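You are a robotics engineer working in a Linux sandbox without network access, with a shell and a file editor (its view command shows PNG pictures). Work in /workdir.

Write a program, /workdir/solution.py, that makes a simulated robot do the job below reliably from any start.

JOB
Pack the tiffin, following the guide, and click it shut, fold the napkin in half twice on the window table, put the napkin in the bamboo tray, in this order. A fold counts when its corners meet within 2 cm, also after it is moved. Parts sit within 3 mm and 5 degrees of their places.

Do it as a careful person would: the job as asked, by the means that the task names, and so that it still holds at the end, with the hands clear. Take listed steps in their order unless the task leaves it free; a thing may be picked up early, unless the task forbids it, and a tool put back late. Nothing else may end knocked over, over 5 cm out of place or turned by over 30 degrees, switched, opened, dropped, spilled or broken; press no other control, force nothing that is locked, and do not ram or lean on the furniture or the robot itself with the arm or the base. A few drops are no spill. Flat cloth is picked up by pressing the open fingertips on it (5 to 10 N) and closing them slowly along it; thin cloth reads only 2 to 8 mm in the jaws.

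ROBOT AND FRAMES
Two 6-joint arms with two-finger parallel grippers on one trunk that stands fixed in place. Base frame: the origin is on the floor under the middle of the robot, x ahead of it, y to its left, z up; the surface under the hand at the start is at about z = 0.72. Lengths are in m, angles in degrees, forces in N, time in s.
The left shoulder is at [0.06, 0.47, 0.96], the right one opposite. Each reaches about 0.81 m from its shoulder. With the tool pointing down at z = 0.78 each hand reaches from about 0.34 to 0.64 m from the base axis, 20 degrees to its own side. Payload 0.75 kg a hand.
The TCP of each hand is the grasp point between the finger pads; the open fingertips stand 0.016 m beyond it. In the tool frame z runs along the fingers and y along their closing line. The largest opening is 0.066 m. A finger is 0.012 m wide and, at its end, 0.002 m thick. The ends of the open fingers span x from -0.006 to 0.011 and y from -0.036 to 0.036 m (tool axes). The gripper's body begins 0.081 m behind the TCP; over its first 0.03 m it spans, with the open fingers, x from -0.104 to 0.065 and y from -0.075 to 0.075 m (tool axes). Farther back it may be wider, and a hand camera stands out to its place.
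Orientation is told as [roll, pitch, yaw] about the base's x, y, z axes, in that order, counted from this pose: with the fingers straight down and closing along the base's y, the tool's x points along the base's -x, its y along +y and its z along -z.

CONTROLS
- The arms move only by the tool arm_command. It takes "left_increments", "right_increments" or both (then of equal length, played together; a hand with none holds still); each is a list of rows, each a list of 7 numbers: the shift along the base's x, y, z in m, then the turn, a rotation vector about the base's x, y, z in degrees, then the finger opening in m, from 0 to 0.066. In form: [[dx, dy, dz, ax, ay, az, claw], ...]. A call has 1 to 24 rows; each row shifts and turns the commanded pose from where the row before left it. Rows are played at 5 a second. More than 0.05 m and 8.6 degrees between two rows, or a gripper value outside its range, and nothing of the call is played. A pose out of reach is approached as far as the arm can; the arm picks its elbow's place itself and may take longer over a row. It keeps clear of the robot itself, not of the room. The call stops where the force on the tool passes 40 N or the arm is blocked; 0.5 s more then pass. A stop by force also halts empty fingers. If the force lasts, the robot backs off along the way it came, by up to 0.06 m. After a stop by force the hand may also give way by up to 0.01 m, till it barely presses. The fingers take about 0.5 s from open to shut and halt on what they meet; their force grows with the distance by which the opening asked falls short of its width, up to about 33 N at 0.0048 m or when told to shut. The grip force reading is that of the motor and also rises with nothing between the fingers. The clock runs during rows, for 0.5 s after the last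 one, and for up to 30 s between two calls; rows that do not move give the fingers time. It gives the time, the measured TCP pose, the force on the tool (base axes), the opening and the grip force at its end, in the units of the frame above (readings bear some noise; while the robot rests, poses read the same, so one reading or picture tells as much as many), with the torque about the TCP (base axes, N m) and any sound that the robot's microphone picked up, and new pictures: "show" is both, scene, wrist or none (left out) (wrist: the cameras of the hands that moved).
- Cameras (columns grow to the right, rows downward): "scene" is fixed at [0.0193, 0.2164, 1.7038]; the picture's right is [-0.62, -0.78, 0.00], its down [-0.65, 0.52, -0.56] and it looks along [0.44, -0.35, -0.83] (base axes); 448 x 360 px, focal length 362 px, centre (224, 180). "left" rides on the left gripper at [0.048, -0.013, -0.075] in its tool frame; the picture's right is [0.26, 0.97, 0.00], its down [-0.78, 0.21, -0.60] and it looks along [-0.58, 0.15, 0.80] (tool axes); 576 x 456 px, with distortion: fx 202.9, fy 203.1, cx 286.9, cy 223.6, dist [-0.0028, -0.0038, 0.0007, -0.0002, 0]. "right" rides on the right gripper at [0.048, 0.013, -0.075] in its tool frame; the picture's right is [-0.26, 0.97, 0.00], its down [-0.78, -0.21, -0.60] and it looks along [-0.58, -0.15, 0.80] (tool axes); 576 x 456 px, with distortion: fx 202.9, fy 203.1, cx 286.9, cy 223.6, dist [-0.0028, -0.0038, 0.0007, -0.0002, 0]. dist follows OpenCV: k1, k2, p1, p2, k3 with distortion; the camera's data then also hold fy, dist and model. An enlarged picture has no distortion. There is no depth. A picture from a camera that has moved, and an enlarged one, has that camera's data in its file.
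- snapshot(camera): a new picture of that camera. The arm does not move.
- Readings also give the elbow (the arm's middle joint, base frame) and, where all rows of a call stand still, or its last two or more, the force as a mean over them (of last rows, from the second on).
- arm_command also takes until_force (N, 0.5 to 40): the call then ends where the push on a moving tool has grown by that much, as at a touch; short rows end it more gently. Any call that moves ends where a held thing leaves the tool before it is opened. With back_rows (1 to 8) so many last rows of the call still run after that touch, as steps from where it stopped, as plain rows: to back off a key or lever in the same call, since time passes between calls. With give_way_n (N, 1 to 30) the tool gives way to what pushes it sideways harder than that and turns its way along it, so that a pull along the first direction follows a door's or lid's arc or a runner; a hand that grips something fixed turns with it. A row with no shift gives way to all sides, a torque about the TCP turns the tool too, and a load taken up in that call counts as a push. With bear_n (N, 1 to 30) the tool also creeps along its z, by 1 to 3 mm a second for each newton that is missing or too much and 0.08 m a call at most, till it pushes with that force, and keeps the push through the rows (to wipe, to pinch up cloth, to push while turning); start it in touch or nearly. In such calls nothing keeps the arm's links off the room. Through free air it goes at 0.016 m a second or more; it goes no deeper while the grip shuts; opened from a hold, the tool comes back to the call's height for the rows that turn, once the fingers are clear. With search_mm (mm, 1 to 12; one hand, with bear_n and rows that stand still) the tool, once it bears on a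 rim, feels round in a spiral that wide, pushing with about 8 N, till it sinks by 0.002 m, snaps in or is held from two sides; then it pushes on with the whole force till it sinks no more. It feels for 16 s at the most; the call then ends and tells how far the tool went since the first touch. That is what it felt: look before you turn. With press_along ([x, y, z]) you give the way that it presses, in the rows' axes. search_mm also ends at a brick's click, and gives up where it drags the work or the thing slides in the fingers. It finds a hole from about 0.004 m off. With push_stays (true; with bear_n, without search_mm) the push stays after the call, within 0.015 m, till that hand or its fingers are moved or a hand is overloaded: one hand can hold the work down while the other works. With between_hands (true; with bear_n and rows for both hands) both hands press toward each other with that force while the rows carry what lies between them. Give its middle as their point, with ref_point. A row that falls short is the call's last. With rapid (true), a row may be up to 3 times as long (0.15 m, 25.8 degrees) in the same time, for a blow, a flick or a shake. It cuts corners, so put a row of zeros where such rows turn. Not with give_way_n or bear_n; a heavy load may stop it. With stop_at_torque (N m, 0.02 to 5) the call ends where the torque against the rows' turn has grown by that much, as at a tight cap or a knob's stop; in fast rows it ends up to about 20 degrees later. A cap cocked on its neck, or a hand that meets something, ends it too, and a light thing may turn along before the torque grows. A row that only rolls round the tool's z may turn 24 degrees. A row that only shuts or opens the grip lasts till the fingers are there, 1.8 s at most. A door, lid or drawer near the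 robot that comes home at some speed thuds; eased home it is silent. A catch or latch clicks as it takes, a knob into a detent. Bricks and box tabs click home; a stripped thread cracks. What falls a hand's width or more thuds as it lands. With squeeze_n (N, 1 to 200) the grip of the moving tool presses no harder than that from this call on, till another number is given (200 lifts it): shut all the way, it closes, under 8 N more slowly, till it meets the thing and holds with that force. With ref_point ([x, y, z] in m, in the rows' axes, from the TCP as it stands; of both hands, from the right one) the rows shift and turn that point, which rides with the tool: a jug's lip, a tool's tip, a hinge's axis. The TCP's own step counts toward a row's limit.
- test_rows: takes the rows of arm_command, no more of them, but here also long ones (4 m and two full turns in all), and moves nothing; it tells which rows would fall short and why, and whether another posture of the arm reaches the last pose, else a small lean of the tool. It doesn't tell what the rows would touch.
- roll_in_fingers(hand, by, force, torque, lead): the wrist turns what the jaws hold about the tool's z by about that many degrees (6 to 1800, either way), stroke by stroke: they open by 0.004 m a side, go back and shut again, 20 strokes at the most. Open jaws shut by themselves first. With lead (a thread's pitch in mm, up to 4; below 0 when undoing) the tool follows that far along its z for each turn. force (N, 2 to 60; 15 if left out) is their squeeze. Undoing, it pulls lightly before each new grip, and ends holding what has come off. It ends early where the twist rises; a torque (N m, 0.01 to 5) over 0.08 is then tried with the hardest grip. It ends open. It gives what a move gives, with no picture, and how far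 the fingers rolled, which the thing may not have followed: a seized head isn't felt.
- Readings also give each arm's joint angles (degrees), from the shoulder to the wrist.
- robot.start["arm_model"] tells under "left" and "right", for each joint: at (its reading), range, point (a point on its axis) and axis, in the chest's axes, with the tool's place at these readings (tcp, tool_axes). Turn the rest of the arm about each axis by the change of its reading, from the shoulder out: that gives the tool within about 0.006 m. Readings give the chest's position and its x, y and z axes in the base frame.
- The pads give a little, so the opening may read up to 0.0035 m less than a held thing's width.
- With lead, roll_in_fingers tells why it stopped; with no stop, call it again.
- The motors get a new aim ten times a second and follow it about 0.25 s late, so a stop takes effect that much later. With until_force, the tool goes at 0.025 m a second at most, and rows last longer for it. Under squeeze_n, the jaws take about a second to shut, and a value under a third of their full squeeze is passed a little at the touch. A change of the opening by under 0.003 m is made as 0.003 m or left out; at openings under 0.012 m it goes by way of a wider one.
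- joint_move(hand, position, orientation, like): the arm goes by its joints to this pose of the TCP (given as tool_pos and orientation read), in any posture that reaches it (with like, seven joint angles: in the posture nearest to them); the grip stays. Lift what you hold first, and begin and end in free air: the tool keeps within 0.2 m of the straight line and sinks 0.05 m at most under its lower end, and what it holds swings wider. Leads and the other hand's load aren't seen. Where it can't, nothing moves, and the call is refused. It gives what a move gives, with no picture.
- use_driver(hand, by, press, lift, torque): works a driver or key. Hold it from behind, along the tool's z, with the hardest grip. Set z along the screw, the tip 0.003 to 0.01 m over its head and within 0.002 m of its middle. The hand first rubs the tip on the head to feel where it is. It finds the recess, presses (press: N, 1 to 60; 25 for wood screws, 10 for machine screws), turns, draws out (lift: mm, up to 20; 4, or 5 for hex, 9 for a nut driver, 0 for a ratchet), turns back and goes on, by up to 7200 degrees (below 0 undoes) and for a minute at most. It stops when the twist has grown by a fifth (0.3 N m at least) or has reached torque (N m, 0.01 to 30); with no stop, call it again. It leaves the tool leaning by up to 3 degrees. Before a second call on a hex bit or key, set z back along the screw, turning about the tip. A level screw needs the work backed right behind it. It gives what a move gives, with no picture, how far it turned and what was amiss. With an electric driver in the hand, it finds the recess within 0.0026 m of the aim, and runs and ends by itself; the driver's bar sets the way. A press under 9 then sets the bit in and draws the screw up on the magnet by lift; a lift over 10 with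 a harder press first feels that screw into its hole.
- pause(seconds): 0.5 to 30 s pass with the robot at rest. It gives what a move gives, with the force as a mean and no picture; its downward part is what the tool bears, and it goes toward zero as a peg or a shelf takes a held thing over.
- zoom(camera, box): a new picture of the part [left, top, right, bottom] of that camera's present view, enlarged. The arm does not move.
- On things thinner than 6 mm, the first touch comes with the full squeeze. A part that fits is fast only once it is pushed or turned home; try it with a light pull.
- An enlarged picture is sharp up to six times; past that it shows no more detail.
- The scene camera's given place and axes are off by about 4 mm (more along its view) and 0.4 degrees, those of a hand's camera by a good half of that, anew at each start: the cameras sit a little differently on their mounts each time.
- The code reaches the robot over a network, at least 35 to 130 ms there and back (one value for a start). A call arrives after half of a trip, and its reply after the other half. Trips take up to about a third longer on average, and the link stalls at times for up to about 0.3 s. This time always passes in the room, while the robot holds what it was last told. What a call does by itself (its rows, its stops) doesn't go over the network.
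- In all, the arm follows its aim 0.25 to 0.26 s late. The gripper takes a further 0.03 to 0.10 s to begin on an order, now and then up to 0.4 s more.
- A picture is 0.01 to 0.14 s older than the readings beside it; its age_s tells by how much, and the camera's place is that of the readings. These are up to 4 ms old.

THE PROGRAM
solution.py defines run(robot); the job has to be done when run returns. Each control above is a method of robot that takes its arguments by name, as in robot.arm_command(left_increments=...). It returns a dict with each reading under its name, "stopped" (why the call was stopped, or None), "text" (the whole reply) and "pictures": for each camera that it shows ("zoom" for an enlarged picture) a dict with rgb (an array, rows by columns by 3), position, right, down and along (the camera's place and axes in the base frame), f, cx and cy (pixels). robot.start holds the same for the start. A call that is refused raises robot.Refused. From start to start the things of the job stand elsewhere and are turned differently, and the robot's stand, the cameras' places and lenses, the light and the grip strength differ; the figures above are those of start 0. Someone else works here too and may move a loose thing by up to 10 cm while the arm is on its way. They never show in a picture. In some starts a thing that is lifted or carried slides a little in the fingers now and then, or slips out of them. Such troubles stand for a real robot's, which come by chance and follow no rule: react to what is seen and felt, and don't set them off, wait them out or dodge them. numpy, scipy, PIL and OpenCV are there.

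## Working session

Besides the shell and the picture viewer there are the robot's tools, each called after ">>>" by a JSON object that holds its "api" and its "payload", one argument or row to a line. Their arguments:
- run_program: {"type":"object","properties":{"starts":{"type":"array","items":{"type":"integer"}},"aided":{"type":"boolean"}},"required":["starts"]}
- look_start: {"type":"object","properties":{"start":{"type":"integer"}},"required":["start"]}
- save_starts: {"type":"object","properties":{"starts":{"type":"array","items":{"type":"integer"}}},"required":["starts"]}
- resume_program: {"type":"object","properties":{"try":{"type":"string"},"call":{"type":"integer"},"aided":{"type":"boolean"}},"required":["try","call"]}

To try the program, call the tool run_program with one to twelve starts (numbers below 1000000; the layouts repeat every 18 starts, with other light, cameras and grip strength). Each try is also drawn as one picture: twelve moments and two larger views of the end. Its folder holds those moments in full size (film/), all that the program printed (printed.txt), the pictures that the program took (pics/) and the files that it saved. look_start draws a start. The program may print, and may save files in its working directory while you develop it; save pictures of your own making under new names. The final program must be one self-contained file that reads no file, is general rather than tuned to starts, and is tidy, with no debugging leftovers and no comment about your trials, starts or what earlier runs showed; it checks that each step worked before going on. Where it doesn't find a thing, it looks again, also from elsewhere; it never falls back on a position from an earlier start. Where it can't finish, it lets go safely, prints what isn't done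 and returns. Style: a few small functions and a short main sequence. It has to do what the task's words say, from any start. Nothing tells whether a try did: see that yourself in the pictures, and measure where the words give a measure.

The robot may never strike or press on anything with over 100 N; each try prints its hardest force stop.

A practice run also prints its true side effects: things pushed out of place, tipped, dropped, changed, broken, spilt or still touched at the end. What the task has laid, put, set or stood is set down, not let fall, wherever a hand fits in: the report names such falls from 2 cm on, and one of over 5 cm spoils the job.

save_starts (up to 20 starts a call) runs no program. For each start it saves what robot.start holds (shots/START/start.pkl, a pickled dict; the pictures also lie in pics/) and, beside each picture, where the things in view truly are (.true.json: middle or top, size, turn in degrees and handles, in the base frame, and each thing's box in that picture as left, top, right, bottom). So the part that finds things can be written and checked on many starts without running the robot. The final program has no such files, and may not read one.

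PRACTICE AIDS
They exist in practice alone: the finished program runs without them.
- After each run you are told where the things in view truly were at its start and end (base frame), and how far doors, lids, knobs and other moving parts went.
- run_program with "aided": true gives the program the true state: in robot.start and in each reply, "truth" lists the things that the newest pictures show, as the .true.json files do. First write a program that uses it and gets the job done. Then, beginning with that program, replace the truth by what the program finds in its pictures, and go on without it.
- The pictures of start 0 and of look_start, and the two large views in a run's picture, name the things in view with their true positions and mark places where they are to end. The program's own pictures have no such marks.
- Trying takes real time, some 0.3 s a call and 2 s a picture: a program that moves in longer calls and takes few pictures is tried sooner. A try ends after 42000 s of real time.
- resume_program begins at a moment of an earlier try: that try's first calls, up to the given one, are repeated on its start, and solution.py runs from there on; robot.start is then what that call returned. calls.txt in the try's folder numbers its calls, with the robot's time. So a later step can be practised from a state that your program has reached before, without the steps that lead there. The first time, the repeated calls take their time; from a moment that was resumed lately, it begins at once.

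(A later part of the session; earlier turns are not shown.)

View /workdir/v/a.png

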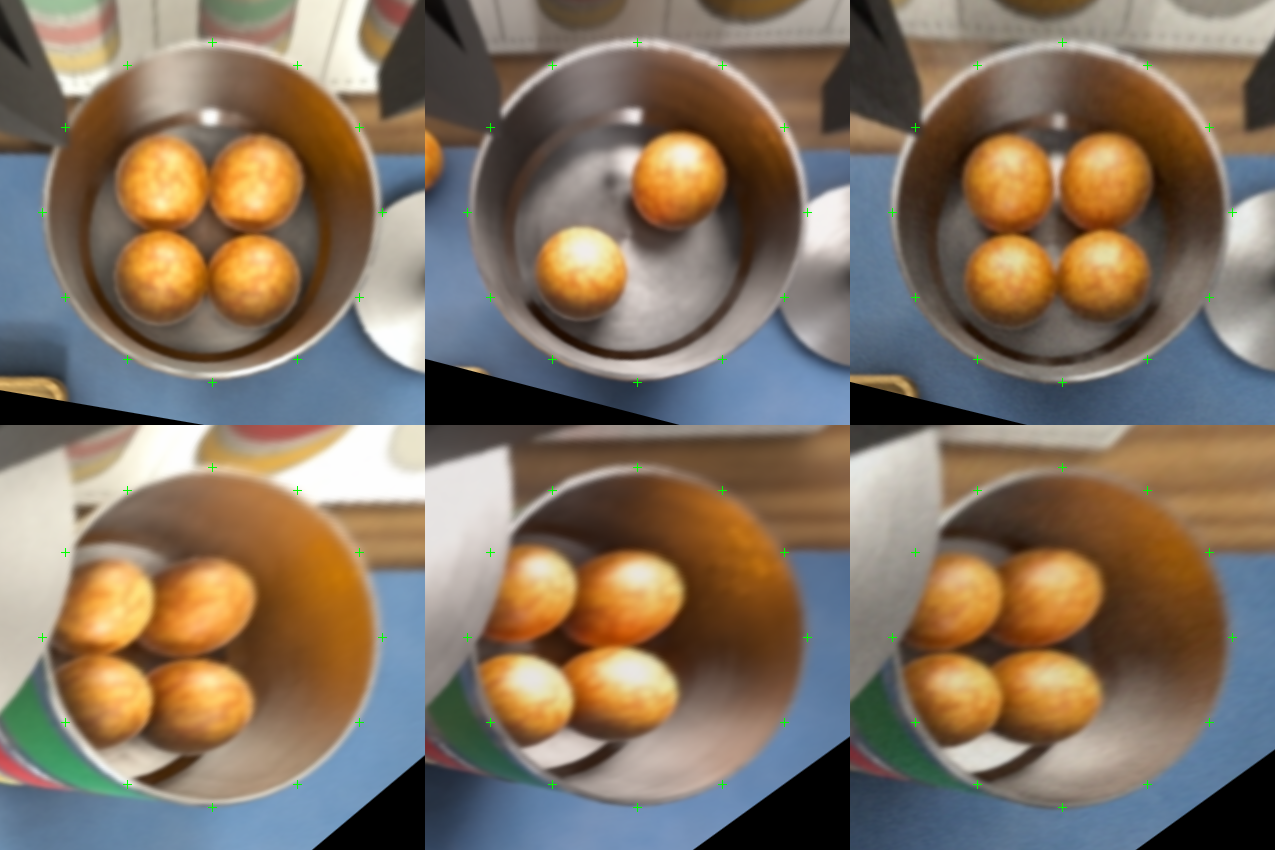

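```bash
cd /workdir && cat > an26.py <<'E'
from off import *
from multiprocessing import Pool
S=[]
for run in ['156_start4','156_start0','156_start13','156_start9']:
    d=load('runs/%s/state.pkl'%run,int(run.split('start')[1]))
    for v in d.views:
        T=[o for o in v.truth if NAME.get(o['name'],'').endswith(('tin','lid'))]
        for o in T:
            if any(p is not o and gap(p['centre'],o['centre'])<.1 and p['centre'][2]>o['centre'][2] for p in T) or o['tilt']>0: continue
            t=d.thing(o); 
            if v.width<.01 or gap(v.pos,t.pos)>.16 or (.014<v.width<.028 and gap(v.tcp,t.pos)<.02) or .028<v.width<.04: continue
            S.append((t.kind,'over' if gap(v.pos,t.pos)<.06 and v.pos[2]-t.pos[2]<.17 else 'far',v,t))
from collections import Counter; print(Counter((k,c) for k,c,*_ in S))
def job(a):
    r,dz=a; out={}
    for k,c,v,t in S:
        f=Thing(k,t.pos); f.body=ring(r,dz); f.fit([v],reach=.003); out.setdefault((k[:2],c),[]).append((f.support,*(f.pos-t.pos)*1e3))
    return '%.1f %.1f '%(r*1e3,dz*1e3)+' '.join('%s%s %.2f/%.1f'%(k[0],k[1][0],np.mean(o,0)[0],np.sqrt(np.mean(np.array(o)[:,1:3]**2)*2)) for k,o in sorted(out.items()))
with Pool(4) as p: print('\n'.join(p.map(job,[(r,dz) for r in (.056,.0555,.055,.0545) for dz in (0,-.001,-.002)])))
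E
time python3 an26.py
```

```text
Counter({('lid', 'far'): 76, ('green tin', 'over'): 74, ('green tin', 'far'): 28, ('red tin', 'over'): 23, ('red tin', 'far'): 21, ('lid', 'over'): 10, ('yellow tin', 'far'): 8, ('yellow tin', 'over'): 4})
56.0 0.0 grf 0.58/1.1 gro 0.64/1.7 lif 0.52/1.7 lio 0.87/1.1 ref 0.63/1.3 reo 0.86/1.5 yef 0.45/1.3 yeo 0.93/1.4
56.0 -1.0 grf 0.58/0.9 gro 0.67/1.9 lif 0.51/1.5 lio 0.87/1.1 ref 0.59/0.8 reo 0.83/1.5 yef 0.43/1.4 yeo 0.91/1.4
56.0 -2.0 grf 0.52/1.1 gro 0.68/2.0 lif 0.47/1.3 lio 0.86/1.1 ref 0.55/1.0 reo 0.74/1.5 yef 0.40/1.4 yeo 0.88/1.4
55.5 0.0 grf 0.56/1.3 gro 0.67/1.9 lif 0.48/1.7 lio 0.86/0.9 ref 0.56/1.1 reo 0.81/1.5 yef 0.41/1.4 yeo 0.92/1.4
55.5 -1.0 grf 0.49/1.1 gro 0.68/1.9 lif 0.42/1.3 lio 0.85/0.9 ref 0.44/0.8 reo 0.71/1.5 yef 0.41/1.9 yeo 0.83/1.3
55.5 -2.0 grf 0.43/1.3 gro 0.63/2.0 lif 0.36/1.0 lio 0.73/0.9 ref 0.37/1.0 reo 0.60/1.5 yef 0.39/1.8 yeo 0.69/1.4
55.0 0.0 grf 0.47/1.4 gro 0.66/1.9 lif 0.37/1.2 lio 0.85/0.8 ref 0.40/1.1 reo 0.66/1.5 yef 0.37/1.6 yeo 0.82/1.4
55.0 -1.0 grf 0.42/1.4 gro 0.64/1.8 lif 0.33/1.0 lio 0.74/0.8 ref 0.35/1.2 reo 0.58/1.6 yef 0.37/2.0 yeo 0.61/1.6
55.0 -2.0 grf 0.40/1.5 gro 0.56/2.0 lif 0.30/1.0 lio 0.52/1.0 ref 0.32/1.4 reo 0.49/1.5 yef 0.38/2.3 yeo 0.44/1.1
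54.5 0.0 grf 0.41/1.5 gro 0.63/1.9 lif 0.31/1.3 lio 0.67/1.0 ref 0.36/1.8 reo 0.54/1.6 yef 0.35/2.1 yeo 0.53/1.3
54.5 -1.0 grf 0.38/1.7 gro 0.55/2.0 lif 0.29/1.3 lio 0.50/1.1 ref 0.32/1.9 reo 0.45/1.6 yef 0.34/2.4 yeo 0.42/1.4
54.5 -2.0 grf 0.36/1.8 gro 0.46/2.4 lif 0.27/1.4 lio 0.39/1.3 ref 0.30/2.0 reo 0.38/1.9 yef 0.33/2.4 yeo 0.36/1.4
real	0m39.735s
user	1m1.933s
sys	0m4.038s
```

```bash
cd /workdir && cat > an27.py <<'E'
from off import *
S={}
for run in ['156_start4','156_start0','156_start13','156_start9']:
    d=load('runs/%s/state.pkl'%run,int(run.split('start')[1]))
    for v in d.views:
        T=[o for o in v.truth if NAME.get(o['name'],'').endswith(('tin','lid'))]
        for o in T:
            if any(p is not o and gap(p['centre'],o['centre'])<.1 and p['centre'][2]>o['centre'][2] for p in T) or o['tilt']>0: continue
            t=d.thing(o)
            if v.width>.06 and gap(v.tcp,t.pos)<.02: S.setdefault((run,t.kind),[]).append((v,t))
def polar(v,t,rs): return sample(v.light(),v.project(t.pos+ring(1,0,90)[:,None]*rs[:,None])),sample(v.free,v.project(t.pos+ring(.056,0,90)))>.5
def ridge(v,t):
    rs=np.arange(.049,.0611,.00025); p,ok=polar(v,t,rs); p=np.log(p+20); k=7
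    s=np.minimum(p[:,k:-k]-p[:,:-2*k],p[:,k:-k]-p[:,2*k:]); ok&=s.max(1)>.03; r=rs[k:-k][s.argmax(1)][ok]; A=np.c_[ring(1,0,90)[ok,:2],np.ones(ok.sum())]
    x=least_squares(lambda x:(A@x-r*1e3),[0,0,55],loss='cauchy',f_scale=.3).x; return np.r_[x,ok.sum()]
ims=[]
for key,L in S.items():
    a=np.array([(Thing(t.kind,t.pos+.002*UP).fit([v],reach=.003).pos-t.pos)*1e3 for v,t in L]); b=np.array([ridge(v,t) for v,t in L])
    print(key,len(L),'fit',a.mean(0).round(1),a.std(0).round(1),'ridge',b.mean(0).round(1),b.std(0).round(1))
    v,t=L[-1]; ims.append(cv2.resize(sample(v.rgb,v.project(t.pos+ring(1,0,360)[None]*np.arange(.049,.0611,.0002)[:,None,None]))[...,::-1],(1080,61)))
cv2.imwrite('v/a.png',np.vstack(ims))
E
python3 an27.py
```

```text
('156_start4', 'yellow tin') 1 fit [ 1.  -0.1  2. ] [0. 0. 0.] ridge [ 1.2 -0.9 53.8 83. ] [0. 0. 0. 0.]
('156_start4', 'red tin') 4 fit [1.3 0.4 2. ] [0.4 0.3 0. ] ridge [ 2.   0.2 54.9 78. ] [0.4 0.3 0.  3.5]
('156_start4', 'green tin') 6 fit [-0.   0.4  2. ] [1.1 0.6 0. ] ridge [ 1.7 -0.3 55.  68.3] [0.3 0.3 0.1 4.6]
('156_start4', 'lid') 1 fit [ 0.5 -0.2  2. ] [0. 0. 0.] ridge [-81.4 -29.5 140.6   7. ] [0. 0. 0. 0.]
('156_start0', 'yellow tin') 1 fit [-0.2  0.1  2. ] [0. 0. 0.] ridge [ 1.4 -0.5 53.9 85. ] [0. 0. 0. 0.]
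('156_start0', 'red tin') 4 fit [-0.   0.1  1.8] [0.1 0.4 0.2] ridge [ 0.9 -0.6 54.6 75.8] [0.3 0.6 0.3 1.8]
('156_start0', 'green tin') 13 fit [-0.6  0.6  2. ] [0.9 0.6 0. ] ridge [ 1.3 -0.6 54.5 69.2] [0.4 0.3 0.3 2.2]
('156_start0', 'lid') 1 fit [ 0.5 -0.   1.8] [0. 0. 0.] ridge [ 1.  -0.3 54.   1. ] [0. 0. 0. 0.]
('156_start13', 'yellow tin') 1 fit [0.3 0.9 1.9] [0. 0. 0.] ridge [ 1.5  0.6 54.  85. ] [0. 0. 0. 0.]
('156_start13', 'red tin') 4 fit [0.2 0.6 1.9] [0.2 0.1 0.1] ridge [ 1.1  0.2 55.  76.8] [0.2 0.2 0.  2.9]
('156_start13', 'green tin') 7 fit [-0.5  0.7  1.9] [0.2 0.2 0.1] ridge [ 0.6  0.4 55.1 69.9] [0.2 0.2 0.1 2.9]
('156_start13', 'lid') 1 fit [-0.5  0.6  2. ] [0. 0. 0.] ridge [-9.   6.7 43.8  3. ] [0. 0. 0. 0.]
('156_start9', 'yellow tin') 1 fit [-0.7  2.3  1.9] [0. 0. 0.] ridge [ 0.1  1.9 53.7 85. ] [0. 0. 0. 0.]
('156_start9', 'red tin') 4 fit [-0.9  2.   1.9] [0.3 0.4 0. ] ridge [ 0.1  1.6 54.6 81. ] [0.5 0.4 0.3 0.7]
('156_start9', 'green tin') 8 fit [-1.2  2.   1.9] [0.2 0.2 0.1] ridge [ 0.3  1.2 54.4 73.8] [0.3 0.3 0.3 1.6][ WARN:0@13.315] global loadsave.cpp:1063 imwrite_ Unsupported depth image for selected encoder is fallbacked to CV_8U.
```

View /workdir/v/a.png

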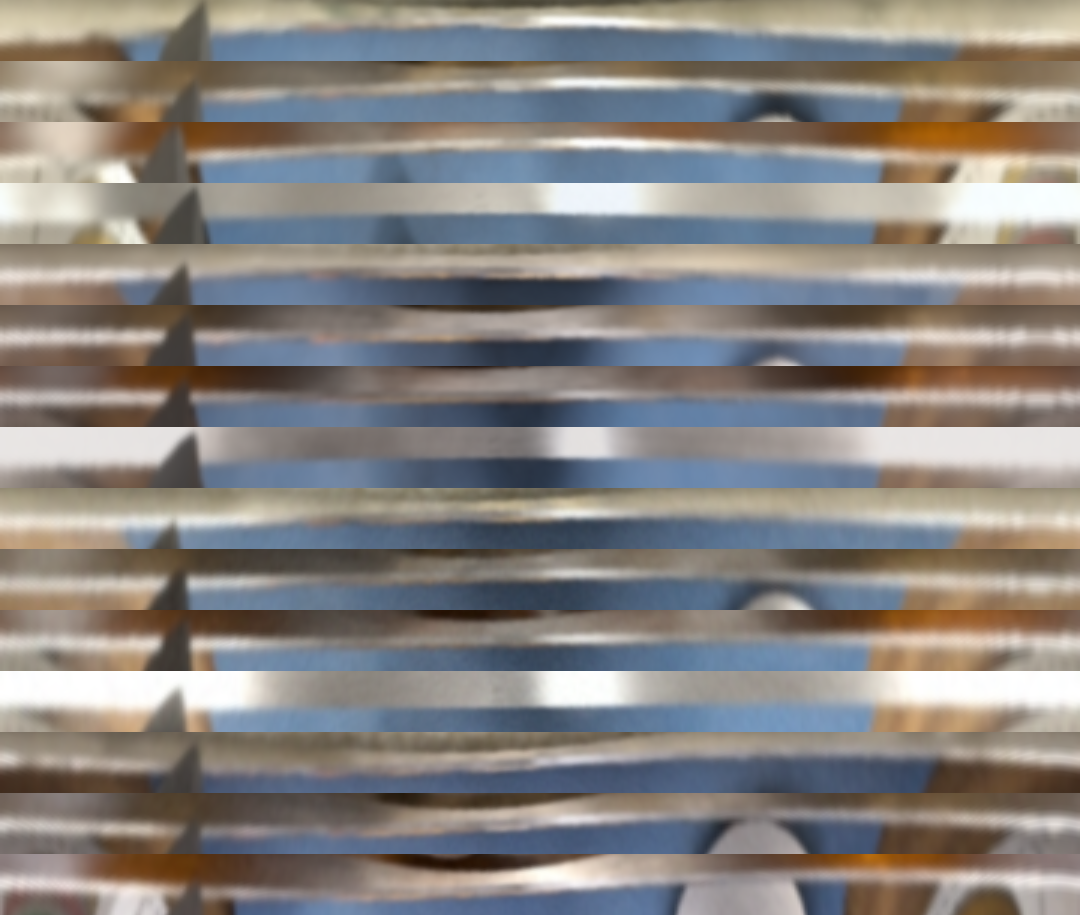

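```bash
cd /workdir && python3 - <<'E'
s=open('src/50_things.py').read()
s=s.replace('''    def stain(self, views):''','''    def fit_rim(self, view):
        """Centre a tin on the bright line of its rim, if a close view shows enough of that; tell whether it does."""
        spokes, radii = ring(1, 0, 90), RIM_LINE + np.arange(-24, 25) * 0.00025
        pixels = view.project(self.pos + spokes[:, None] * radii[:, None])
        light = np.log(sample(view.light(), pixels) + 20)
        crest = light[:, 7:-7] - np.maximum(light[:, :-14], light[:, 14:])
        clear = (crest.max(1) > 0.03) & (sample(view.free, pixels).min(1) > 0.5)
        beyond = radii[7 + crest.argmax(1)] - RIM_LINE
        best = least_squares(lambda x: np.r_[(spokes[:, :2] @ x[:2] + x[2] - 1000 * beyond)[clear], x[2]], np.zeros(3), loss="cauchy", f_scale=0.4)
        DEBUG("rim", (np.abs(best.fun) < 0.6).sum(), best.x)
        found = (np.abs(best.fun) < 0.6).sum() > 28 and abs(best.x[2]) < 1.5
        if found:
            self.pos = self.pos + at(best.x, 0) / 1000
        return found

    def stain(self, views):''')
s=s.replace("TIN_RADIUS, LADDOO_RADIUS, TRAY_HALF = 0.056, 0.0185, 0.095","TIN_RADIUS, RIM_LINE, LADDOO_RADIUS, TRAY_HALF = 0.056, 0.0546, 0.0185, 0.095")
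open('src/50_things.py','w').write(s)
E
./build.sh; cat > an28.py <<'E'
from off import *
import off
S={}; last=[]
off.__dict__['DEBUG']=lambda tag,*a:last.append(np.r_[a[0],a[1]])
for run in ['156_start4','156_start0','156_start13','156_start9']:
    d=load('runs/%s/state.pkl'%run,int(run.split('start')[1]))
    for v in d.views:
        T=[o for o in v.truth if NAME.get(o['name'],'').endswith(('tin','lid'))]
        for o in T:
            if any(p is not o and gap(p['centre'],o['centre'])<.1 and p['centre'][2]>o['centre'][2] for p in T) or o['tilt']>0 or 'lid' in o['name'] or gap(o['centre'],d.true('yellow tin')[0]['centre'])>.03: continue
            t=d.thing(o); g=gap(v.tcp,t.pos); c='over' if v.width>.06 and g<.02 else 'food' if g<.03 and v.width<.04 else 'side' if v.width<.028 and g<.22 and v.tcp[2]>t.pos[2]+.03 else None
            if not c: continue
            for neg,e in ((0,P(.002,-.001,0)),(1,P(.012,.008,0)),(1,P(-.03,0,0))):
                Thing(t.kind,t.pos+e).fit_rim(v); S.setdefault((run[-7:],t.kind[:2],c),[[],[]])[neg].append(last[-1]+[0,*e[:2]*1e3,0])
for k,(a,b) in S.items(): a=np.array(a); print(*k,len(a),'n',int(a[:,0].min()),int(a[:,0].max()),a[:,1:].mean(0).round(1),a[:,1:].std(0).round(1),'neg',int(np.max(b,0)[0]))
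E
python3 an28.py
```

```text
_start4 ye over 1 n 67 67 [ 1.2 -0.8 -0.7] [0. 0. 0.] neg 5
_start4 ye side 2 n 1 33 [ 1.6 -1.3 -0.4] [0.4 0.3 0.4] neg 4
_start4 re over 4 n 65 78 [1.9 0.1 0.3] [0.4 0.3 0. ] neg 18
_start4 re food 6 n 23 60 [2.3 0.1 0.3] [0.4 0.4 0.1] neg 11
_start4 re side 1 n 62 62 [-0.3  0.3  0.1] [0. 0. 0.] neg 9
_start4 gr over 6 n 47 73 [ 1.6 -0.3  0.3] [0.3 0.3 0.1] neg 17
_start4 gr food 7 n 18 39 [0.7 0.3 0.6] [1.1 1.4 0.6] neg 12
_start4 gr side 2 n 55 61 [ 1.2 -0.1  0.8] [0.6 0.4 0. ] neg 16
_start0 ye over 1 n 58 58 [ 1.4 -0.6 -0.7] [0. 0. 0.] neg 19
_start0 ye side 2 n 1 27 [ 1.3 -1.4 -0.6] [0.7 0.4 0.6] neg 5
_start0 re over 4 n 53 67 [ 0.9 -0.6 -0. ] [0.3 0.6 0.3] neg 17
_start0 re food 6 n 16 41 [ 1.4 -0.1  0.3] [0.7 0.9 0.1] neg 11
_start0 re side 1 n 43 43 [ 0.4 -0.2  0.4] [0. 0. 0.] neg 4
_start0 gr over 13 n 44 54 [ 1.3 -0.6 -0.1] [0.3 0.3 0.2] neg 11
_start0 gr food 24 n 5 36 [1.1 0.3 0.3] [1.1 1.1 0.7] neg 17
_start0 gr side 3 n 26 31 [ 1.3  1.3 -0.7] [0.  0.4 0.1] neg 13
start13 ye over 1 n 64 64 [ 1.5  0.5 -0.6] [0. 0. 0.] neg 4
start13 ye side 2 n 1 60 [ 1.5 -0.4 -0.1] [0.5 0.6 0.1] neg 6
start13 re over 4 n 50 70 [1.  0.2 0.3] [0.3 0.2 0. ] neg 9
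start13 re food 6 n 22 51 [1.2 0.5 0.2] [0.5 0.6 0.5] neg 13
start13 re side 1 n 71 71 [0.9 0.4 0.6] [0. 0. 0.] neg 6
start13 gr over 7 n 49 65 [0.6 0.4 0.4] [0.2 0.2 0.1] neg 12
start13 gr food 15 n 11 38 [-0.3  0.4  0.8] [1.  1.3 0.5] neg 16
start13 gr side 2 n 26 26 [-0.2 -0.2  1.2] [0.1 0.3 0.2] neg 5
_start9 ye over 1 n 70 70 [ 0.1  1.9 -0.9] [0. 0. 0.] neg 11
_start9 ye side 2 n 1 48 [ 1.3 -0.1 -0.4] [0.7 0.9 0.4] neg 8
_start9 re over 4 n 44 62 [ 0.2  1.5 -0.1] [0.4 0.3 0.2] neg 10
_start9 re food 6 n 21 39 [0.1 1.7 0. ] [0.6 1.4 0.5] neg 11
_start9 re side 1 n 57 57 [0.3 1.9 0.5] [0. 0. 0.] neg 11
_start9 gr over 8 n 46 53 [ 0.4  1.2 -0.2] [0.2 0.2 0.2] neg 10
_start9 gr food 21 n 12 39 [-0.3  2.9  0.7] [1.  1.5 0.6] neg 12
```

```bash
cd /workdir && python3 - <<'E'
s=open('an28.py').read()
i=s.index("            for neg,e in")
s=s[:i]+'''            if c=='over': continue
            if c=='food': v.hide(Thing('laddoo' if v.width>.027 else 'roti',v.from_tool(TIP),bearing(v.tool[:,0])).points(),4)
            for neg,e in ((0,P(.001,0,0)),(1,P(.012,.008,0)),(1,P(-.03,0,0)),(1,P(0.01,.05,0))):
                f=Thing(t.kind,t.pos+e).fit([v],reach=.004); S.setdefault((t.kind[:2],c),[[],[]])[neg].append((f.support,gap(f.pos,t.pos+e)*1e3))
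for k,(a,b) in S.items(): a,b=np.array(a),np.array(b); print(k,len(a),np.sort(a[:,0])[:12].round(2),np.sort(a[:,1])[-4:].round(1),'neg',np.sort(b[b[:,1]<5,0])[-12:].round(2),len(b))
'''
open('an29.py','w').write(s)
E
python3 an29.py
```

```text
('ye', 'side') 8 [0.   0.   0.   0.   0.78 0.81 0.84 0.85] [1.  1.1 1.3 1.7] neg [0.   0.   0.   0.   0.   0.   0.   0.   0.   0.02 0.03 0.07] 24
('re', 'food') 24 [0.69 0.73 0.74 0.74 0.75 0.76 0.76 0.76 0.79 0.83 0.83 0.86] [2.5 2.7 2.8 2.8] neg [0.09 0.1  0.11 0.11 0.11 0.12 0.12 0.12 0.12 0.13 0.14 0.17] 72
('re', 'side') 4 [0.67 0.67 0.7  0.73] [1.  1.3 1.4 1.6] neg [0.05 0.07 0.08 0.09 0.1  0.11 0.12 0.13 0.13 0.15] 12
('gr', 'food') 67 [0.24 0.28 0.28 0.32 0.36 0.4  0.4  0.43 0.44 0.48 0.48 0.52] [4.3 4.3 4.3 4.5] neg [0.15 0.16 0.16 0.16 0.16 0.16 0.17 0.17 0.17 0.19 0.19 0.19] 201
('gr', 'side') 7 [0.52 0.52 0.55 0.55 0.57 0.57 0.58] [1.8 2.1 2.3 2.3] neg [0.11 0.11 0.11 0.12 0.12 0.12 0.12 0.13 0.13 0.13 0.15 0.19] 21
```

```bash
cd /workdir && python3 - <<'E'
s=open('src/50_things.py').read()
s=s.replace("FLOOR, NESTING = 0.003, 0.005 ","FLOOR, NESTING = 0.003, 0.006 ")
i=s.index("    def fit_rim"); j=s.index("    def stain")
s=s[:i]+'''    def fit_rim(self, view):
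        """Centre a tin on the bright line of its rim, if a view from above shows enough of that."""
        spokes, radii = ring(1, 0, 90), RIM_LINE + np.arange(-24, 25) * 0.00025
        pixels = view.project(self.pos + spokes[:, None] * radii[:, None])
        light = np.log(sample(view.light(), pixels) + 20)
        crest = light[:, 7:-7] - np.maximum(light[:, :-14], light[:, 14:])
        clear = (crest.max(1) > 0.03) & (sample(view.free, pixels).min(1) > 0.5)
        beyond = radii[7 + crest.argmax(1)] - RIM_LINE
        best = least_squares(lambda x: np.r_[((spokes + UP) @ x - beyond)[clear], x[2]] / 0.0004, np.zeros(3), loss="cauchy")
        if (np.abs(best.fun) < 1.5).sum() > 30:
            self.pos = self.pos + at(best.x, 0)

'''+s[j:]
open('src/50_things.py','w').write(s)
s=open('src/60_tiffin.py').read()
s=s.replace('''            recover(bench, thing)
    DEBUG("inspect"''','''            recover(bench, thing)
    tin.fit_rim(view)
    DEBUG("inspect"''')
i=s.index("def stack("); j=s.index("def next_food")
s=s[:i]+'''def still_there(bench, tin):
    """With a thing in the fingers, look whether a tin stands where it did."""
    sighting = Thing(tin.kind, tin.pos).fit([bench.hold.measure()], reach=0.004)
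    DEBUG("confirm", tin, sighting)
    return sighting.support > 0.21 and gap(sighting.pos, tin.pos) < 0.006


def stack(bench, tier, base):
    """Set a tin or the lid on the top tin and press it home; one that lies askew there is taken off first."""
    askew = not bench.hold and gap(tier.pos, base.pos) < 0.05
    hold = fetch(bench, tier, seat(tier, base), base)
    rot = hand_pose(bearing(base.pos - bench.arm.shoulder))
    aside = rot @ ([0.02, -0.14, 0.06] if hold.pos[1] >= 0 else [0, 0.12, 0.06])     # from here the base is in sight
    travel(bench, *bench.arm.reaching(hold.pose(seat(tier, base) - aside, rot)[0] + rot @ TIP, rot))
    if askew or not still_there(bench, base):
        put_aside(bench)
        inspect(bench, base)
        return False
    bench.arm.move(*hold.pose(seat(tier, base) + 0.035 * UP, hold.upright))
    hold.measure()
    set_down(bench, seat(tier, base), hold.upright, 0.012, hold.grip.openings[-1], shifts=NUDGE if tier.kind == "lid" else SPIRAL)
    inspect(bench, tier)
    if gap(tier.pos, base.pos) > 0.02 or not press_home(bench, tier):
        return False
    bench.things = [thing for thing in bench.things if thing is tier or gap(thing.pos, tier.pos) > 0.05]
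    return True


def pack(bench, food, tin, slot):
    """Lay a roti or a laddoo at its place in a tin."""
    offset, yaw = turn(bench.board[2] * UP) @ at(slot, food.shape.height + FLOOR - tin.shape.height), bench.board[2]
    hold = fetch(bench, food, tin.pos + offset, tin)
    rot = inner_pose(food, tin.pos + offset, yaw, tin)
    travel(bench, *hold.pose(tin.pos + 0.055 * UP, rot))
    if not still_there(bench, tin):
        put_aside(bench)
        inspect(bench, tin)
        return False
    drop = np.clip(slot[2] + TIP[2] - hold.pos[2], 0, 0.015)
    set_down(bench, tin.pos + offset, rot, food.shape.height + food.shape.top, hold.grip.openings[-1], drop)
    inspect(bench, tin, food)
    food.tries += 1
    return gap(food.pos, tin.pos + offset) < (0.003 if food.tries < 3 and any(slot[:2]) else 0.012)


'''+s[j:]
s=s.replace("""        persist(stack, bench, tin, base)
        for slot""","""        persist(stack, bench, tin, base)
        inspect(bench, tin)
        for slot""")
s=s.replace("""ROTI_SLOTS = [(0, 0.024, -0.005), (0, -0.024, -0.005), (0, 0, 0.01)]
LADDOO_SLOTS = [(0.0195 * x, 0.0195 * y, 0.001) for x, y in ((1, -1), (-1, 1), (1, 1), (-1, -1))]
SPIRAL = [*ring(0.0028, 0.003, 10), *ring(0.005, 0.0025, 16), *ring(0.003, 0.001, 10), 0]     # a tier's foot finds the rim
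""","""ROTI_SLOTS = [(0, 0.024, -0.004), (0, -0.024, -0.004), (0, 0, 0.011)]
LADDOO_SLOTS = [(0.0202 * x, 0.0202 * y, 0.002) for x, y in ((1, -1), (-1, 1), (1, 1), (-1, -1))]
# How a tin feels for its seat; the lid, which would tip and jam on a wide round, only gets a nudge.
SPIRAL = [*ring(0.0028, 0.003, 10), *ring(0.0045, 0.0025, 16), *ring(0.0028, 0.001, 10), 0]
NUDGE = [*ring(0.0015, 0.003, 8), 0]
""")
s=s.replace("""    for _ in range(6):
        try:
            if step(""","""    for _ in range(10):
        try:
            if step(""")
open('src/60_tiffin.py','w').write(s)
E
cat src/70_napkin.py | sed -n 1,330p
```

```text
# ---------------------------------------------------------------- the napkin

NAPKIN, CHECKS = 0.26, 0.028                   # its side, and the period of its pattern
TABLE_EDGE = 0.22                              # from the board's middle to the table's near edge
PRESS = dict(bear_n=9, press_along=[0, 0, -1])
LIGHT_PRESS = dict(PRESS, bear_n=4)

# The first fold: the opening for the pinch, where the crease is laid, from which way, and the path (way, height, lean).
RIDGE, FIRST_END, FIRST_WAY = 0.035, np.array([0.372, -0.005, TABLE_Z]), np.radians(-160)
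BRUSH = ((-0.185, 0.145, 0.25), (-0.18, 0.13, 0.25), (-0.1, 0.105, 0.25), (-0.06, 0.085, 0.25), (-0.02, 0.055, 0.2), (0, 0.014, 0.15))

# The second fold: its way, the hands' leans from each other, and the path that lifts the hem (backward, height, lean).
SECOND_WAY, APART = np.radians(-60), (-0.33, 0.56)
LIFT = ((0, 0.04, 0.1), (0.05, 0.1, 0.4), (0.095, 0.16, 0.7), (0.115, 0.125, 0.7), (0.107, 0.1, 0.6), (0.08, 0.07, 0.25))
STUB, INSET, SPAN = 0.021, 0.013, 0.067        # the left fingertips: from the hem, from the open edge, from the right ones

# The path that draws the napkin into the tray (from its middle, height, lean).
INTO_TRAY = ((-0.16, 0.18, 0), (-0.15, 0.127, 0), (-0.1, 0.087, 0.1), (-0.06, 0.057, 0.2), (-0.02, 0.037, 0.3),
             (0.025, 0.012, 0.4), (0.04, 0.009, 0.7))
Box = namedtuple("Box", "middle sides angle axes")


class Cloth:
    """Where some views show the napkin, on a plan round a point."""

    def __init__(self, views, centre, half=0.16, z=TABLE_Z + 0.002):
        self.plan = Plan(centre[:2], half, 0.001)
        votes = sum(self.vote(view, z) for view in views)
        mask = cv2.morphologyEx(np.uint8(votes > 0), cv2.MORPH_OPEN, disc(2))
        _, patches, sizes, _ = cv2.connectedComponentsWithStats(cv2.morphologyEx(mask, cv2.MORPH_CLOSE, disc(4)))
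        self.mask = (patches > 0) & (sizes[patches, cv2.CC_STAT_AREA] > 1000)
        self.points = self.plan.xy[self.mask]
        if not len(self.points):
            raise Mishap("the napkin is not in sight")
        rim = self.mask & (cv2.dilate(np.uint8((votes < 0) & ~self.mask), disc(1)) > 0)
        slope = np.stack(np.gradient(cv2.GaussianBlur(np.float32(self.mask), (0, 0), 3)), -1)
        self.rim, self.outward = self.plan.xy[rim], -unit(slope[rim] + 1e-9)

    def vote(self, view, z):
        """Above 0 for cloth (red checks, and what is not as yellow as wood beside them), below 0 for none."""
        rgb, seen = self.plan.lay(view, view.rgb, z)
        red, green, blue = np.moveaxis(rgb, 2, 0)
        total = rgb.sum(2) + 20
        seen = (seen > 0.5) & (total > 0.3 * np.percentile(total, 95))
        yellow = (green - blue) / total
        checks = cv2.erode(np.uint8(seen & ((red - 2 * green + blue) / total > 0.1)), disc(2))
        if checks.sum() < 50:
            return -1.0 * seen
        near = cv2.dilate(checks, disc(26)) > 0
        pale = np.median(yellow[seen & (cv2.morphologyEx(checks, cv2.MORPH_CLOSE, disc(14)) > 0)])
        wood = np.float32(seen & (yellow > pale + 0.025))
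        around = cv2.blur(yellow * wood, (61, 61)) / (cv2.blur(wood, (61, 61)) + 1e-6)
        cloth = near & (yellow < pale + np.maximum(0.025, 0.5 * (around - pale)))
        return seen * np.where(cloth | (checks > 0), 1.0, -0.9)

    def recentre(self, box):
        """A box's middle, moved so that its sides lie on the edges in sight."""
        middle = box.middle
        for axis, half in zip(box.axes, box.sides / 2):
            facing, along = self.outward @ axis[:2], (self.rim - middle[:2]) @ axis[:2]
            shifts = [np.median(along[sign * facing > 0.9]) - sign * half for sign in (1, -1) if (sign * facing > 0.9).sum() > 25]
            middle = middle + axis * np.mean(shifts or [0])
        return middle

    def box(self, near):
        """The rectangle that fits it, with its first axis near a bearing."""
        angle = near + wrap(np.angle(((self.outward @ [1, 1j]) ** 4).sum()) / 4 - near, np.pi / 2)
        axes = turn(angle * UP).T[:2]
        along = self.points @ axes[:, :2].T
        low, high = np.percentile(along, [5, 95], axis=0)
        return Box(at((low + high) / 2 @ axes, TABLE_Z), (high - low) / 0.9, angle, axes)


def redness(view, point, ahead, steps, across):
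    """How red the table looks, and whether it is seen, on a grid of steps ahead of a point and across."""
    grid = at(point, TABLE_Z + 0.001) + steps[:, None, None] * ahead + across[:, None] * np.cross(UP, ahead)
    pixels = view.project(grid)
    rgb = sample(view.rgb, pixels)
    return rgb @ [1, -2, 1] / (rgb.sum(2) + 20), sample(view.free, pixels) > 0.5


def stripes(view, point, ahead, span):
    """How far a point lies past the beginning of a red stripe, judged from the checks within a span of it."""
    steps, across = np.arange(-span, span, 0.001), np.arange(-0.03, 0.03, 0.001)
    red, seen = redness(view, point, ahead, steps, across)
    phases = 2 * np.pi / CHECKS * np.stack(np.meshgrid(steps, across, indexing="ij"), -1)[seen]
    waves = np.linalg.lstsq(np.c_[np.sin(phases), np.cos(phases), np.ones(len(phases))], red[seen], rcond=None)[0]
    return np.arctan2(waves[2], waves[0]) * CHECKS / (2 * np.pi)


def hem(view, point, outward):
    """How far outward of a point the checks end."""
    steps, across = np.arange(-0.045, 0.045, 0.001), np.arange(-0.021, 0.021, 0.001)
    red, seen = redness(view, point, outward, steps, across)
    red, count = np.minimum(red, 0.12), seen.sum(1, keepdims=True) + 1e-6
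    pattern = (np.abs(red - (red * seen).sum(1, keepdims=True) / count) * seen / count).sum(1)
    clear = count[:, 0] > 26
    last = np.cumsum(clear * np.clip(pattern - 0.018, -0.005, 0.008)).argmax()
    if not 5 < last < len(steps) - 4 or not clear[last - 2:last + 4].all():
        raise Mishap("the napkin's edge is not in sight")
    return steps[last]


def weave(view, point, way):
    """The bearing, near a guess, along which the checks run round a point."""
    steps, ways = np.arange(-0.036, 0.0361, 0.002), way + np.radians(np.arange(-20, 20.1, 0.5))
    red, seen = redness(view, point, heading(0), steps, steps)
    places, red = np.stack(np.meshgrid(steps, steps, indexing="ij"), -1)[seen], np.minimum(red[seen], 0.12)
    strength = sum(np.abs((red - red.mean()) @ np.exp(2j * np.pi / CHECKS * places @ [np.cos(ways + a), np.sin(ways + a)])) for a in (0, np.pi / 2))
    return ways[strength.argmax()]


def find_corner(view, corner, way, end):
    """An open corner near a guess, at the far (1) or near (-1) end of the doubled napkin; and the way that this lies."""
    for _ in range(2):
        way = weave(view, corner - 0.04 * (end * heading(way) + heading(way + np.pi / 2)), way)
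        outwards = end * heading(way), heading(way + np.pi / 2)
        for outward, other in (outwards, outwards[::-1]):
            corner = corner + outward * hem(view, corner - 0.026 * other, outward)
    return corner, way


def table_edge(arm):
    """A point of the table's free left edge, and its bearing: a line that two views show at the same place."""
    plan, slants, arm.opening = Plan((0.45, 0.32), (0.12, 0.08), 0.001), np.radians(np.arange(-4, 4.1, 0.5)), OPEN
    for x in (0.38, 0.43):
        scores = []
        for y, z in ((0.2, 0.93), (0.28, 0.9)):
            arm.move(*arm.reaching(np.array([x, y, z]), hand_pose(0)))
            view = look(arm)
            layers, seen = plan.lay(view, view.layers, TABLE_Z)
            step = np.minimum(np.linalg.norm(np.gradient(layers, axis=1), axis=2), 0.1) * cv2.erode(seen, disc(2))
            i, j = np.indices(step.shape)
            scores.append([map_coordinates(step, [i, j + slant * (i - len(i) // 2)], order=1).mean(0) for slant in slants])
        score = np.min(scores, 0)
        k, j = np.unravel_index(score.argmax(), score.shape)
        DEBUG("table", plan.xy[len(i) // 2, j], slants[k], score.max() / np.median(score))
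        if score.max() > 4 * np.median(score):
            return at(plan.xy[len(i) // 2, j], TABLE_Z), slants[k]
    raise Trouble("the table's edge is not to be found")


def survey(arm, guess, near=0.0):
    """The napkin's box from two views of one hand, taken over it; and the first view."""
    arm.opening = OPEN
    for elsewhere in ([0.4, -0.05], [0.4, 0.2], [0.55, 0.1], [0.3, 0.05], [0.45, 0.1]):
        views = []
        for yaw in (0.0, -np.pi / 2):
            spot = arm.shoulder + limited(at(guess - 0.03 * heading(yaw) - arm.shoulder, 0), 0.56)
            arm.move(*arm.reaching(at(spot, TABLE_Z + 0.22), hand_pose(yaw)))
            views.append(look(arm))
        centre, guess = guess, at(elsewhere, TABLE_Z)
        with suppress(Mishap):
            box = Cloth(views, centre, 0.33).box(near)
            DEBUG("survey", box)
            if gap(box.middle, centre) < 0.08:
                return box, views[0]
            guess = box.middle
    raise Trouble("the napkin is not to be found")


def hover(poses, box, red):
    """Bring the hands over their poses, and correct these by the edges and the stripes seen from there."""
    for arm, (pos, rot) in poses.items():
        arm.move(*arm.reaching(pos + rot @ TIP + 0.18 * UP, rot))
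    settle({arm: arm.reaching(pos + rot @ TIP + 0.09 * UP, rot) for arm, (pos, rot) in poses.items()}, 0.01)
    better = {}
    for arm, (pos, rot) in poses.items():
        view = look(arm)
        shift = Cloth([view], arm.tip, 0.19).recentre(box) - box.middle
        DEBUG("hover", {arm: shift})
        if np.linalg.norm(shift) > 0.025:
            raise Mishap("the napkin has moved")
        better[arm] = pos + shift - red * stripes(view, pos + shift + rot @ TIP, red, 0.042), rot
    return better


def lift_off(arms, height):
    """Take the push off pressing hands and raise them straight up."""
    goals = {arm: arm.pos + height * UP for arm in arms}
    play({arm: [[*0.004 * unit(at(arm.pos - arm.shoulder, 0)) + 0.012 * UP, 0, 0, 0, arm.opening]] for arm in arms})
    for _ in range(16):
        if low := [arm for arm in arms if arm.pos[2] < goals[arm][2] - 0.0015]:
            play({arm: [[*at(0.5 * (goals[arm] - arm.pos), max(0.003, height / 2)), 0, 0, 0, arm.opening]] for arm in low})


def rock(slopes, push):
    """Turn pressed hands about their fingertips till the lines between these have such slopes; give the slopes and heights."""
    rows = {}
    for arm, slope in slopes.items():
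        spin = (slope - arm.rot[2, 1]) * np.cross(arm.rot[:, 1], UP)
        rows[arm] = [[*np.cross(arm.rot @ TIP, spin), *np.degrees(spin), arm.opening]] + [[0] * 6 + [arm.opening]] * 2
    play(rows, **push)
    return np.array([(arm.rot[2, 1], arm.tip[2]) for arm in slopes]).T


def even_out(arms, push, tilt):
    """Rock pressed hands to feel where they stand lowest, on both fingertips, and leave them so or tilted from there."""
    (up, first), (down, second) = [rock(dict.fromkeys(arms, slope), push) for slope in (0.055, -0.055)]
    level = np.clip((up + down) / 2 - (first - second) / [arm.opening + 0.004 for arm in arms], -0.04, 0.04) + tilt
    for _ in range(3):
        if np.abs(rock(dict(zip(arms, level)), push)[0] - level).max() < 0.005:
            break
    DEBUG("level", arms, level)


def press_on(poses, push=PRESS, tilt=0.0):
    """Set the open fingertips on the cloth at these poses and, unless tilt is None, level them."""
    creep = {arm: 0.004 * unit(at(pos - arm.shoulder, 0)) for arm, (pos, _) in poses.items()}
    for height in (0.03, 0.014):
        settle({arm: (pos - creep[arm] + height * UP, rot) for arm, (pos, rot) in poses.items()}, height / 8)
    play({arm: [[*-creep[arm] / 9, 0, 0, 0, arm.opening]] * 9 for arm in poses}, **push)
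    if tilt is not None:
        even_out(poses, push, tilt)


def press_astride(poses, red):
    """Press the fingertips on, evenly on both sides of a middle line where a red stripe begins."""
    for tolerance in (0.003, 0.0035, 0.004, CHECKS):
        press_on(poses)
        misses = {arm: stripes(look(arm), arm.tip, red, 0.042) for arm in poses}
        DEBUG("pressed", misses)
        poses = {arm: (pos - 0.7 * misses[arm] * red, rot) for arm, (pos, rot) in poses.items() if abs(misses[arm]) > tolerance}
        if not poses:
            return
        lift_off(poses, 0.016)


def stroke(openings):
    """Move each hand's pressed fingertips through its openings."""
    play({arm: [[0] * 6 + [width] for width in widths] for arm, widths in openings.items()}, **PRESS)
    for arm, widths in openings.items():
        arm.opening = widths[-1]


def pinch_layer(arms, thickness=0.004):
    """With the fingertips pressed on, pinch up a single layer."""
    stroke({arm: [*np.arange(arm.opening - 0.004, 0.0105, -0.004), 0, 0, 0] for arm in arms})
    for _ in range(3):
        if halted := [arm for arm in arms if arm.width > thickness]:
            DEBUG("shut", arms, [])
            stroke({arm: (0.026, 0.026, 0, 0, 0) for arm in halted})
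    DEBUG("shut", arms, [])


def gathered(arm, red):
    """How much cloth a pinch has taken up, by the stripes on both sides of it."""
    view = look(arm)
    behind, ahead = (wrap(stripes(view, arm.tip + side * 0.04 * red, red, 0.021) - side * 0.056, CHECKS) for side in (-1, 1))
    DEBUG("gathered", arm, behind, ahead)
    return 0.032 + ahead - behind


def carry(holds, ahead, places, step=0.02):
    """Take what the hands hold through places: each a point for its middle, a turn and a backward lean. Give the last poses.

    holds gives each hand's fingertips and orientation for the middle at the origin and no turn. The hands
    lean, also for their reach, about the held crease, which lies across the bearing `ahead`.
    """
    ways = {arm: [] for arm in holds}
    for point, spin, lean in places:
        for arm, (tip, rot) in holds.items():
            tip, toward = point + turn(spin * UP) @ tip, ahead + spin
            rot = leaning(-lean, toward) @ turn(spin * UP) @ rot
            ways[arm].append(arm.reaching(tip, rot, toward + np.pi * (heading(toward) @ (tip - arm.shoulder) < 0)))
    sweep(ways, step)
    return {arm: way[-1] for arm, way in ways.items()}


def drape(poses, ahead, end, toward):
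    """Lift pinched cloth till it hangs, turn its side `ahead` toward a bearing, brush it along and lay it flat up to `end`."""
    start, spin = at(np.mean([arm.tip for arm in poses], 0), TABLE_Z), wrap(toward - ahead)
    holds = {arm: (at(arm.tip - start + 0.002 * unit(at(arm.tip - start, 0)), 0), rot) for arm, (_, rot) in poses.items()}
    (begin, _, lean), *slope = [(end + way * heading(toward) + height * UP, spin, lean) for way, height, lean in BRUSH]
    settle(carry(holds, ahead, [(start + 0.03 * UP, 0, 0)]), 0.003)
    DEBUG("lifted", holds)
    carry(holds, ahead, [(at(start + (begin - start) * k, begin[2]), spin * k, lean * k) for k in (0, 0.25, 0.5, 0.75, 1, 1, 1)])
    DEBUG("hang", toward)
    settle(carry(holds, ahead, slope, 0.012), 0.004)
    DEBUG("down", toward)
    let_go(poses, toward)
    DEBUG("left", toward)


def let_go(arms, toward):
    """Open the fingers a little, and tip the ridge over forward on the way up."""
    for arm in arms:
        arm.opening = 0.02
    play({arm: [[0] * 6 + [w] for w in (0.012, 0.02)] for arm in arms})
    sweep({arm: [arm.reaching(arm.tip + way * heading(toward) + rise * away(arm.rot), arm.rot) for way, rise in ((0.02, 0.02), (0.025, 0.08))]
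           for arm in arms}, 0.01)


def slide_napkin(arm, pose, shift, spin=0.0):
    """Press the open fingertips on the napkin, and draw and turn it on the table."""
    arm.opening, (pos, rot) = OPEN, pose
    arm.move(pos + 0.07 * UP, rot)
    press_on({arm: pose}, LIGHT_PRESS if spin else PRESS)
    DEBUG("see", "on")
    for _ in range(4):
        rest, twist = at(pos + shift - arm.pos, 0), spin - turn_between(rot, arm.rot)[2]
        count = round(max(np.linalg.norm(rest) / 0.008, abs(twist) / 0.07))
        if count:
            play({arm: [[*rest / count, 0, 0, np.degrees(twist) / count, OPEN]] * count}, **LIGHT_PRESS)
    lift_off([arm], 0.016)
    arm.move(arm.pos + 0.06 * UP)


def line_ends(left, right, box):
    """The hands' poses at both ends of the middle line that runs across the table; None if these are out of easy reach."""
    poses = {}
    for arm, yaw in ((left, box.angle - np.pi / 2), (right, box.angle + np.pi / 2)):
        poses[arm] = pos, rot = arm.reaching(box.middle - heading(yaw) * (box.sides[1] / 2 - 0.03), hand_pose(yaw, 0.21, yaw), yaw)
        if pos[0] < 0.29 or rot[2, 2] > -0.85 or any(arm.posture(pos + rise * UP, rot, 0.08) is None for rise in (0, 0.1)):
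            return None
    return poses


def first_fold(left, right, box, red):
    """Pinch both ends of the middle line, let the halves hang together, and draw them toward the robot."""
    poses, left.opening, right.opening = line_ends(left, right, box), RIDGE, RIDGE
    aims = hover(poses, box, red)
    for _ in range(3):
        press_astride(aims, red)
        pinch_layer(aims)
        aims = {arm: aim for arm, aim in aims.items() if arm.width < 0.0008 or abs(gathered(arm, red) - 0.032) > 0.007}
        if not aims:
            return drape(poses, box.angle + np.pi, FIRST_END, FIRST_WAY)
```

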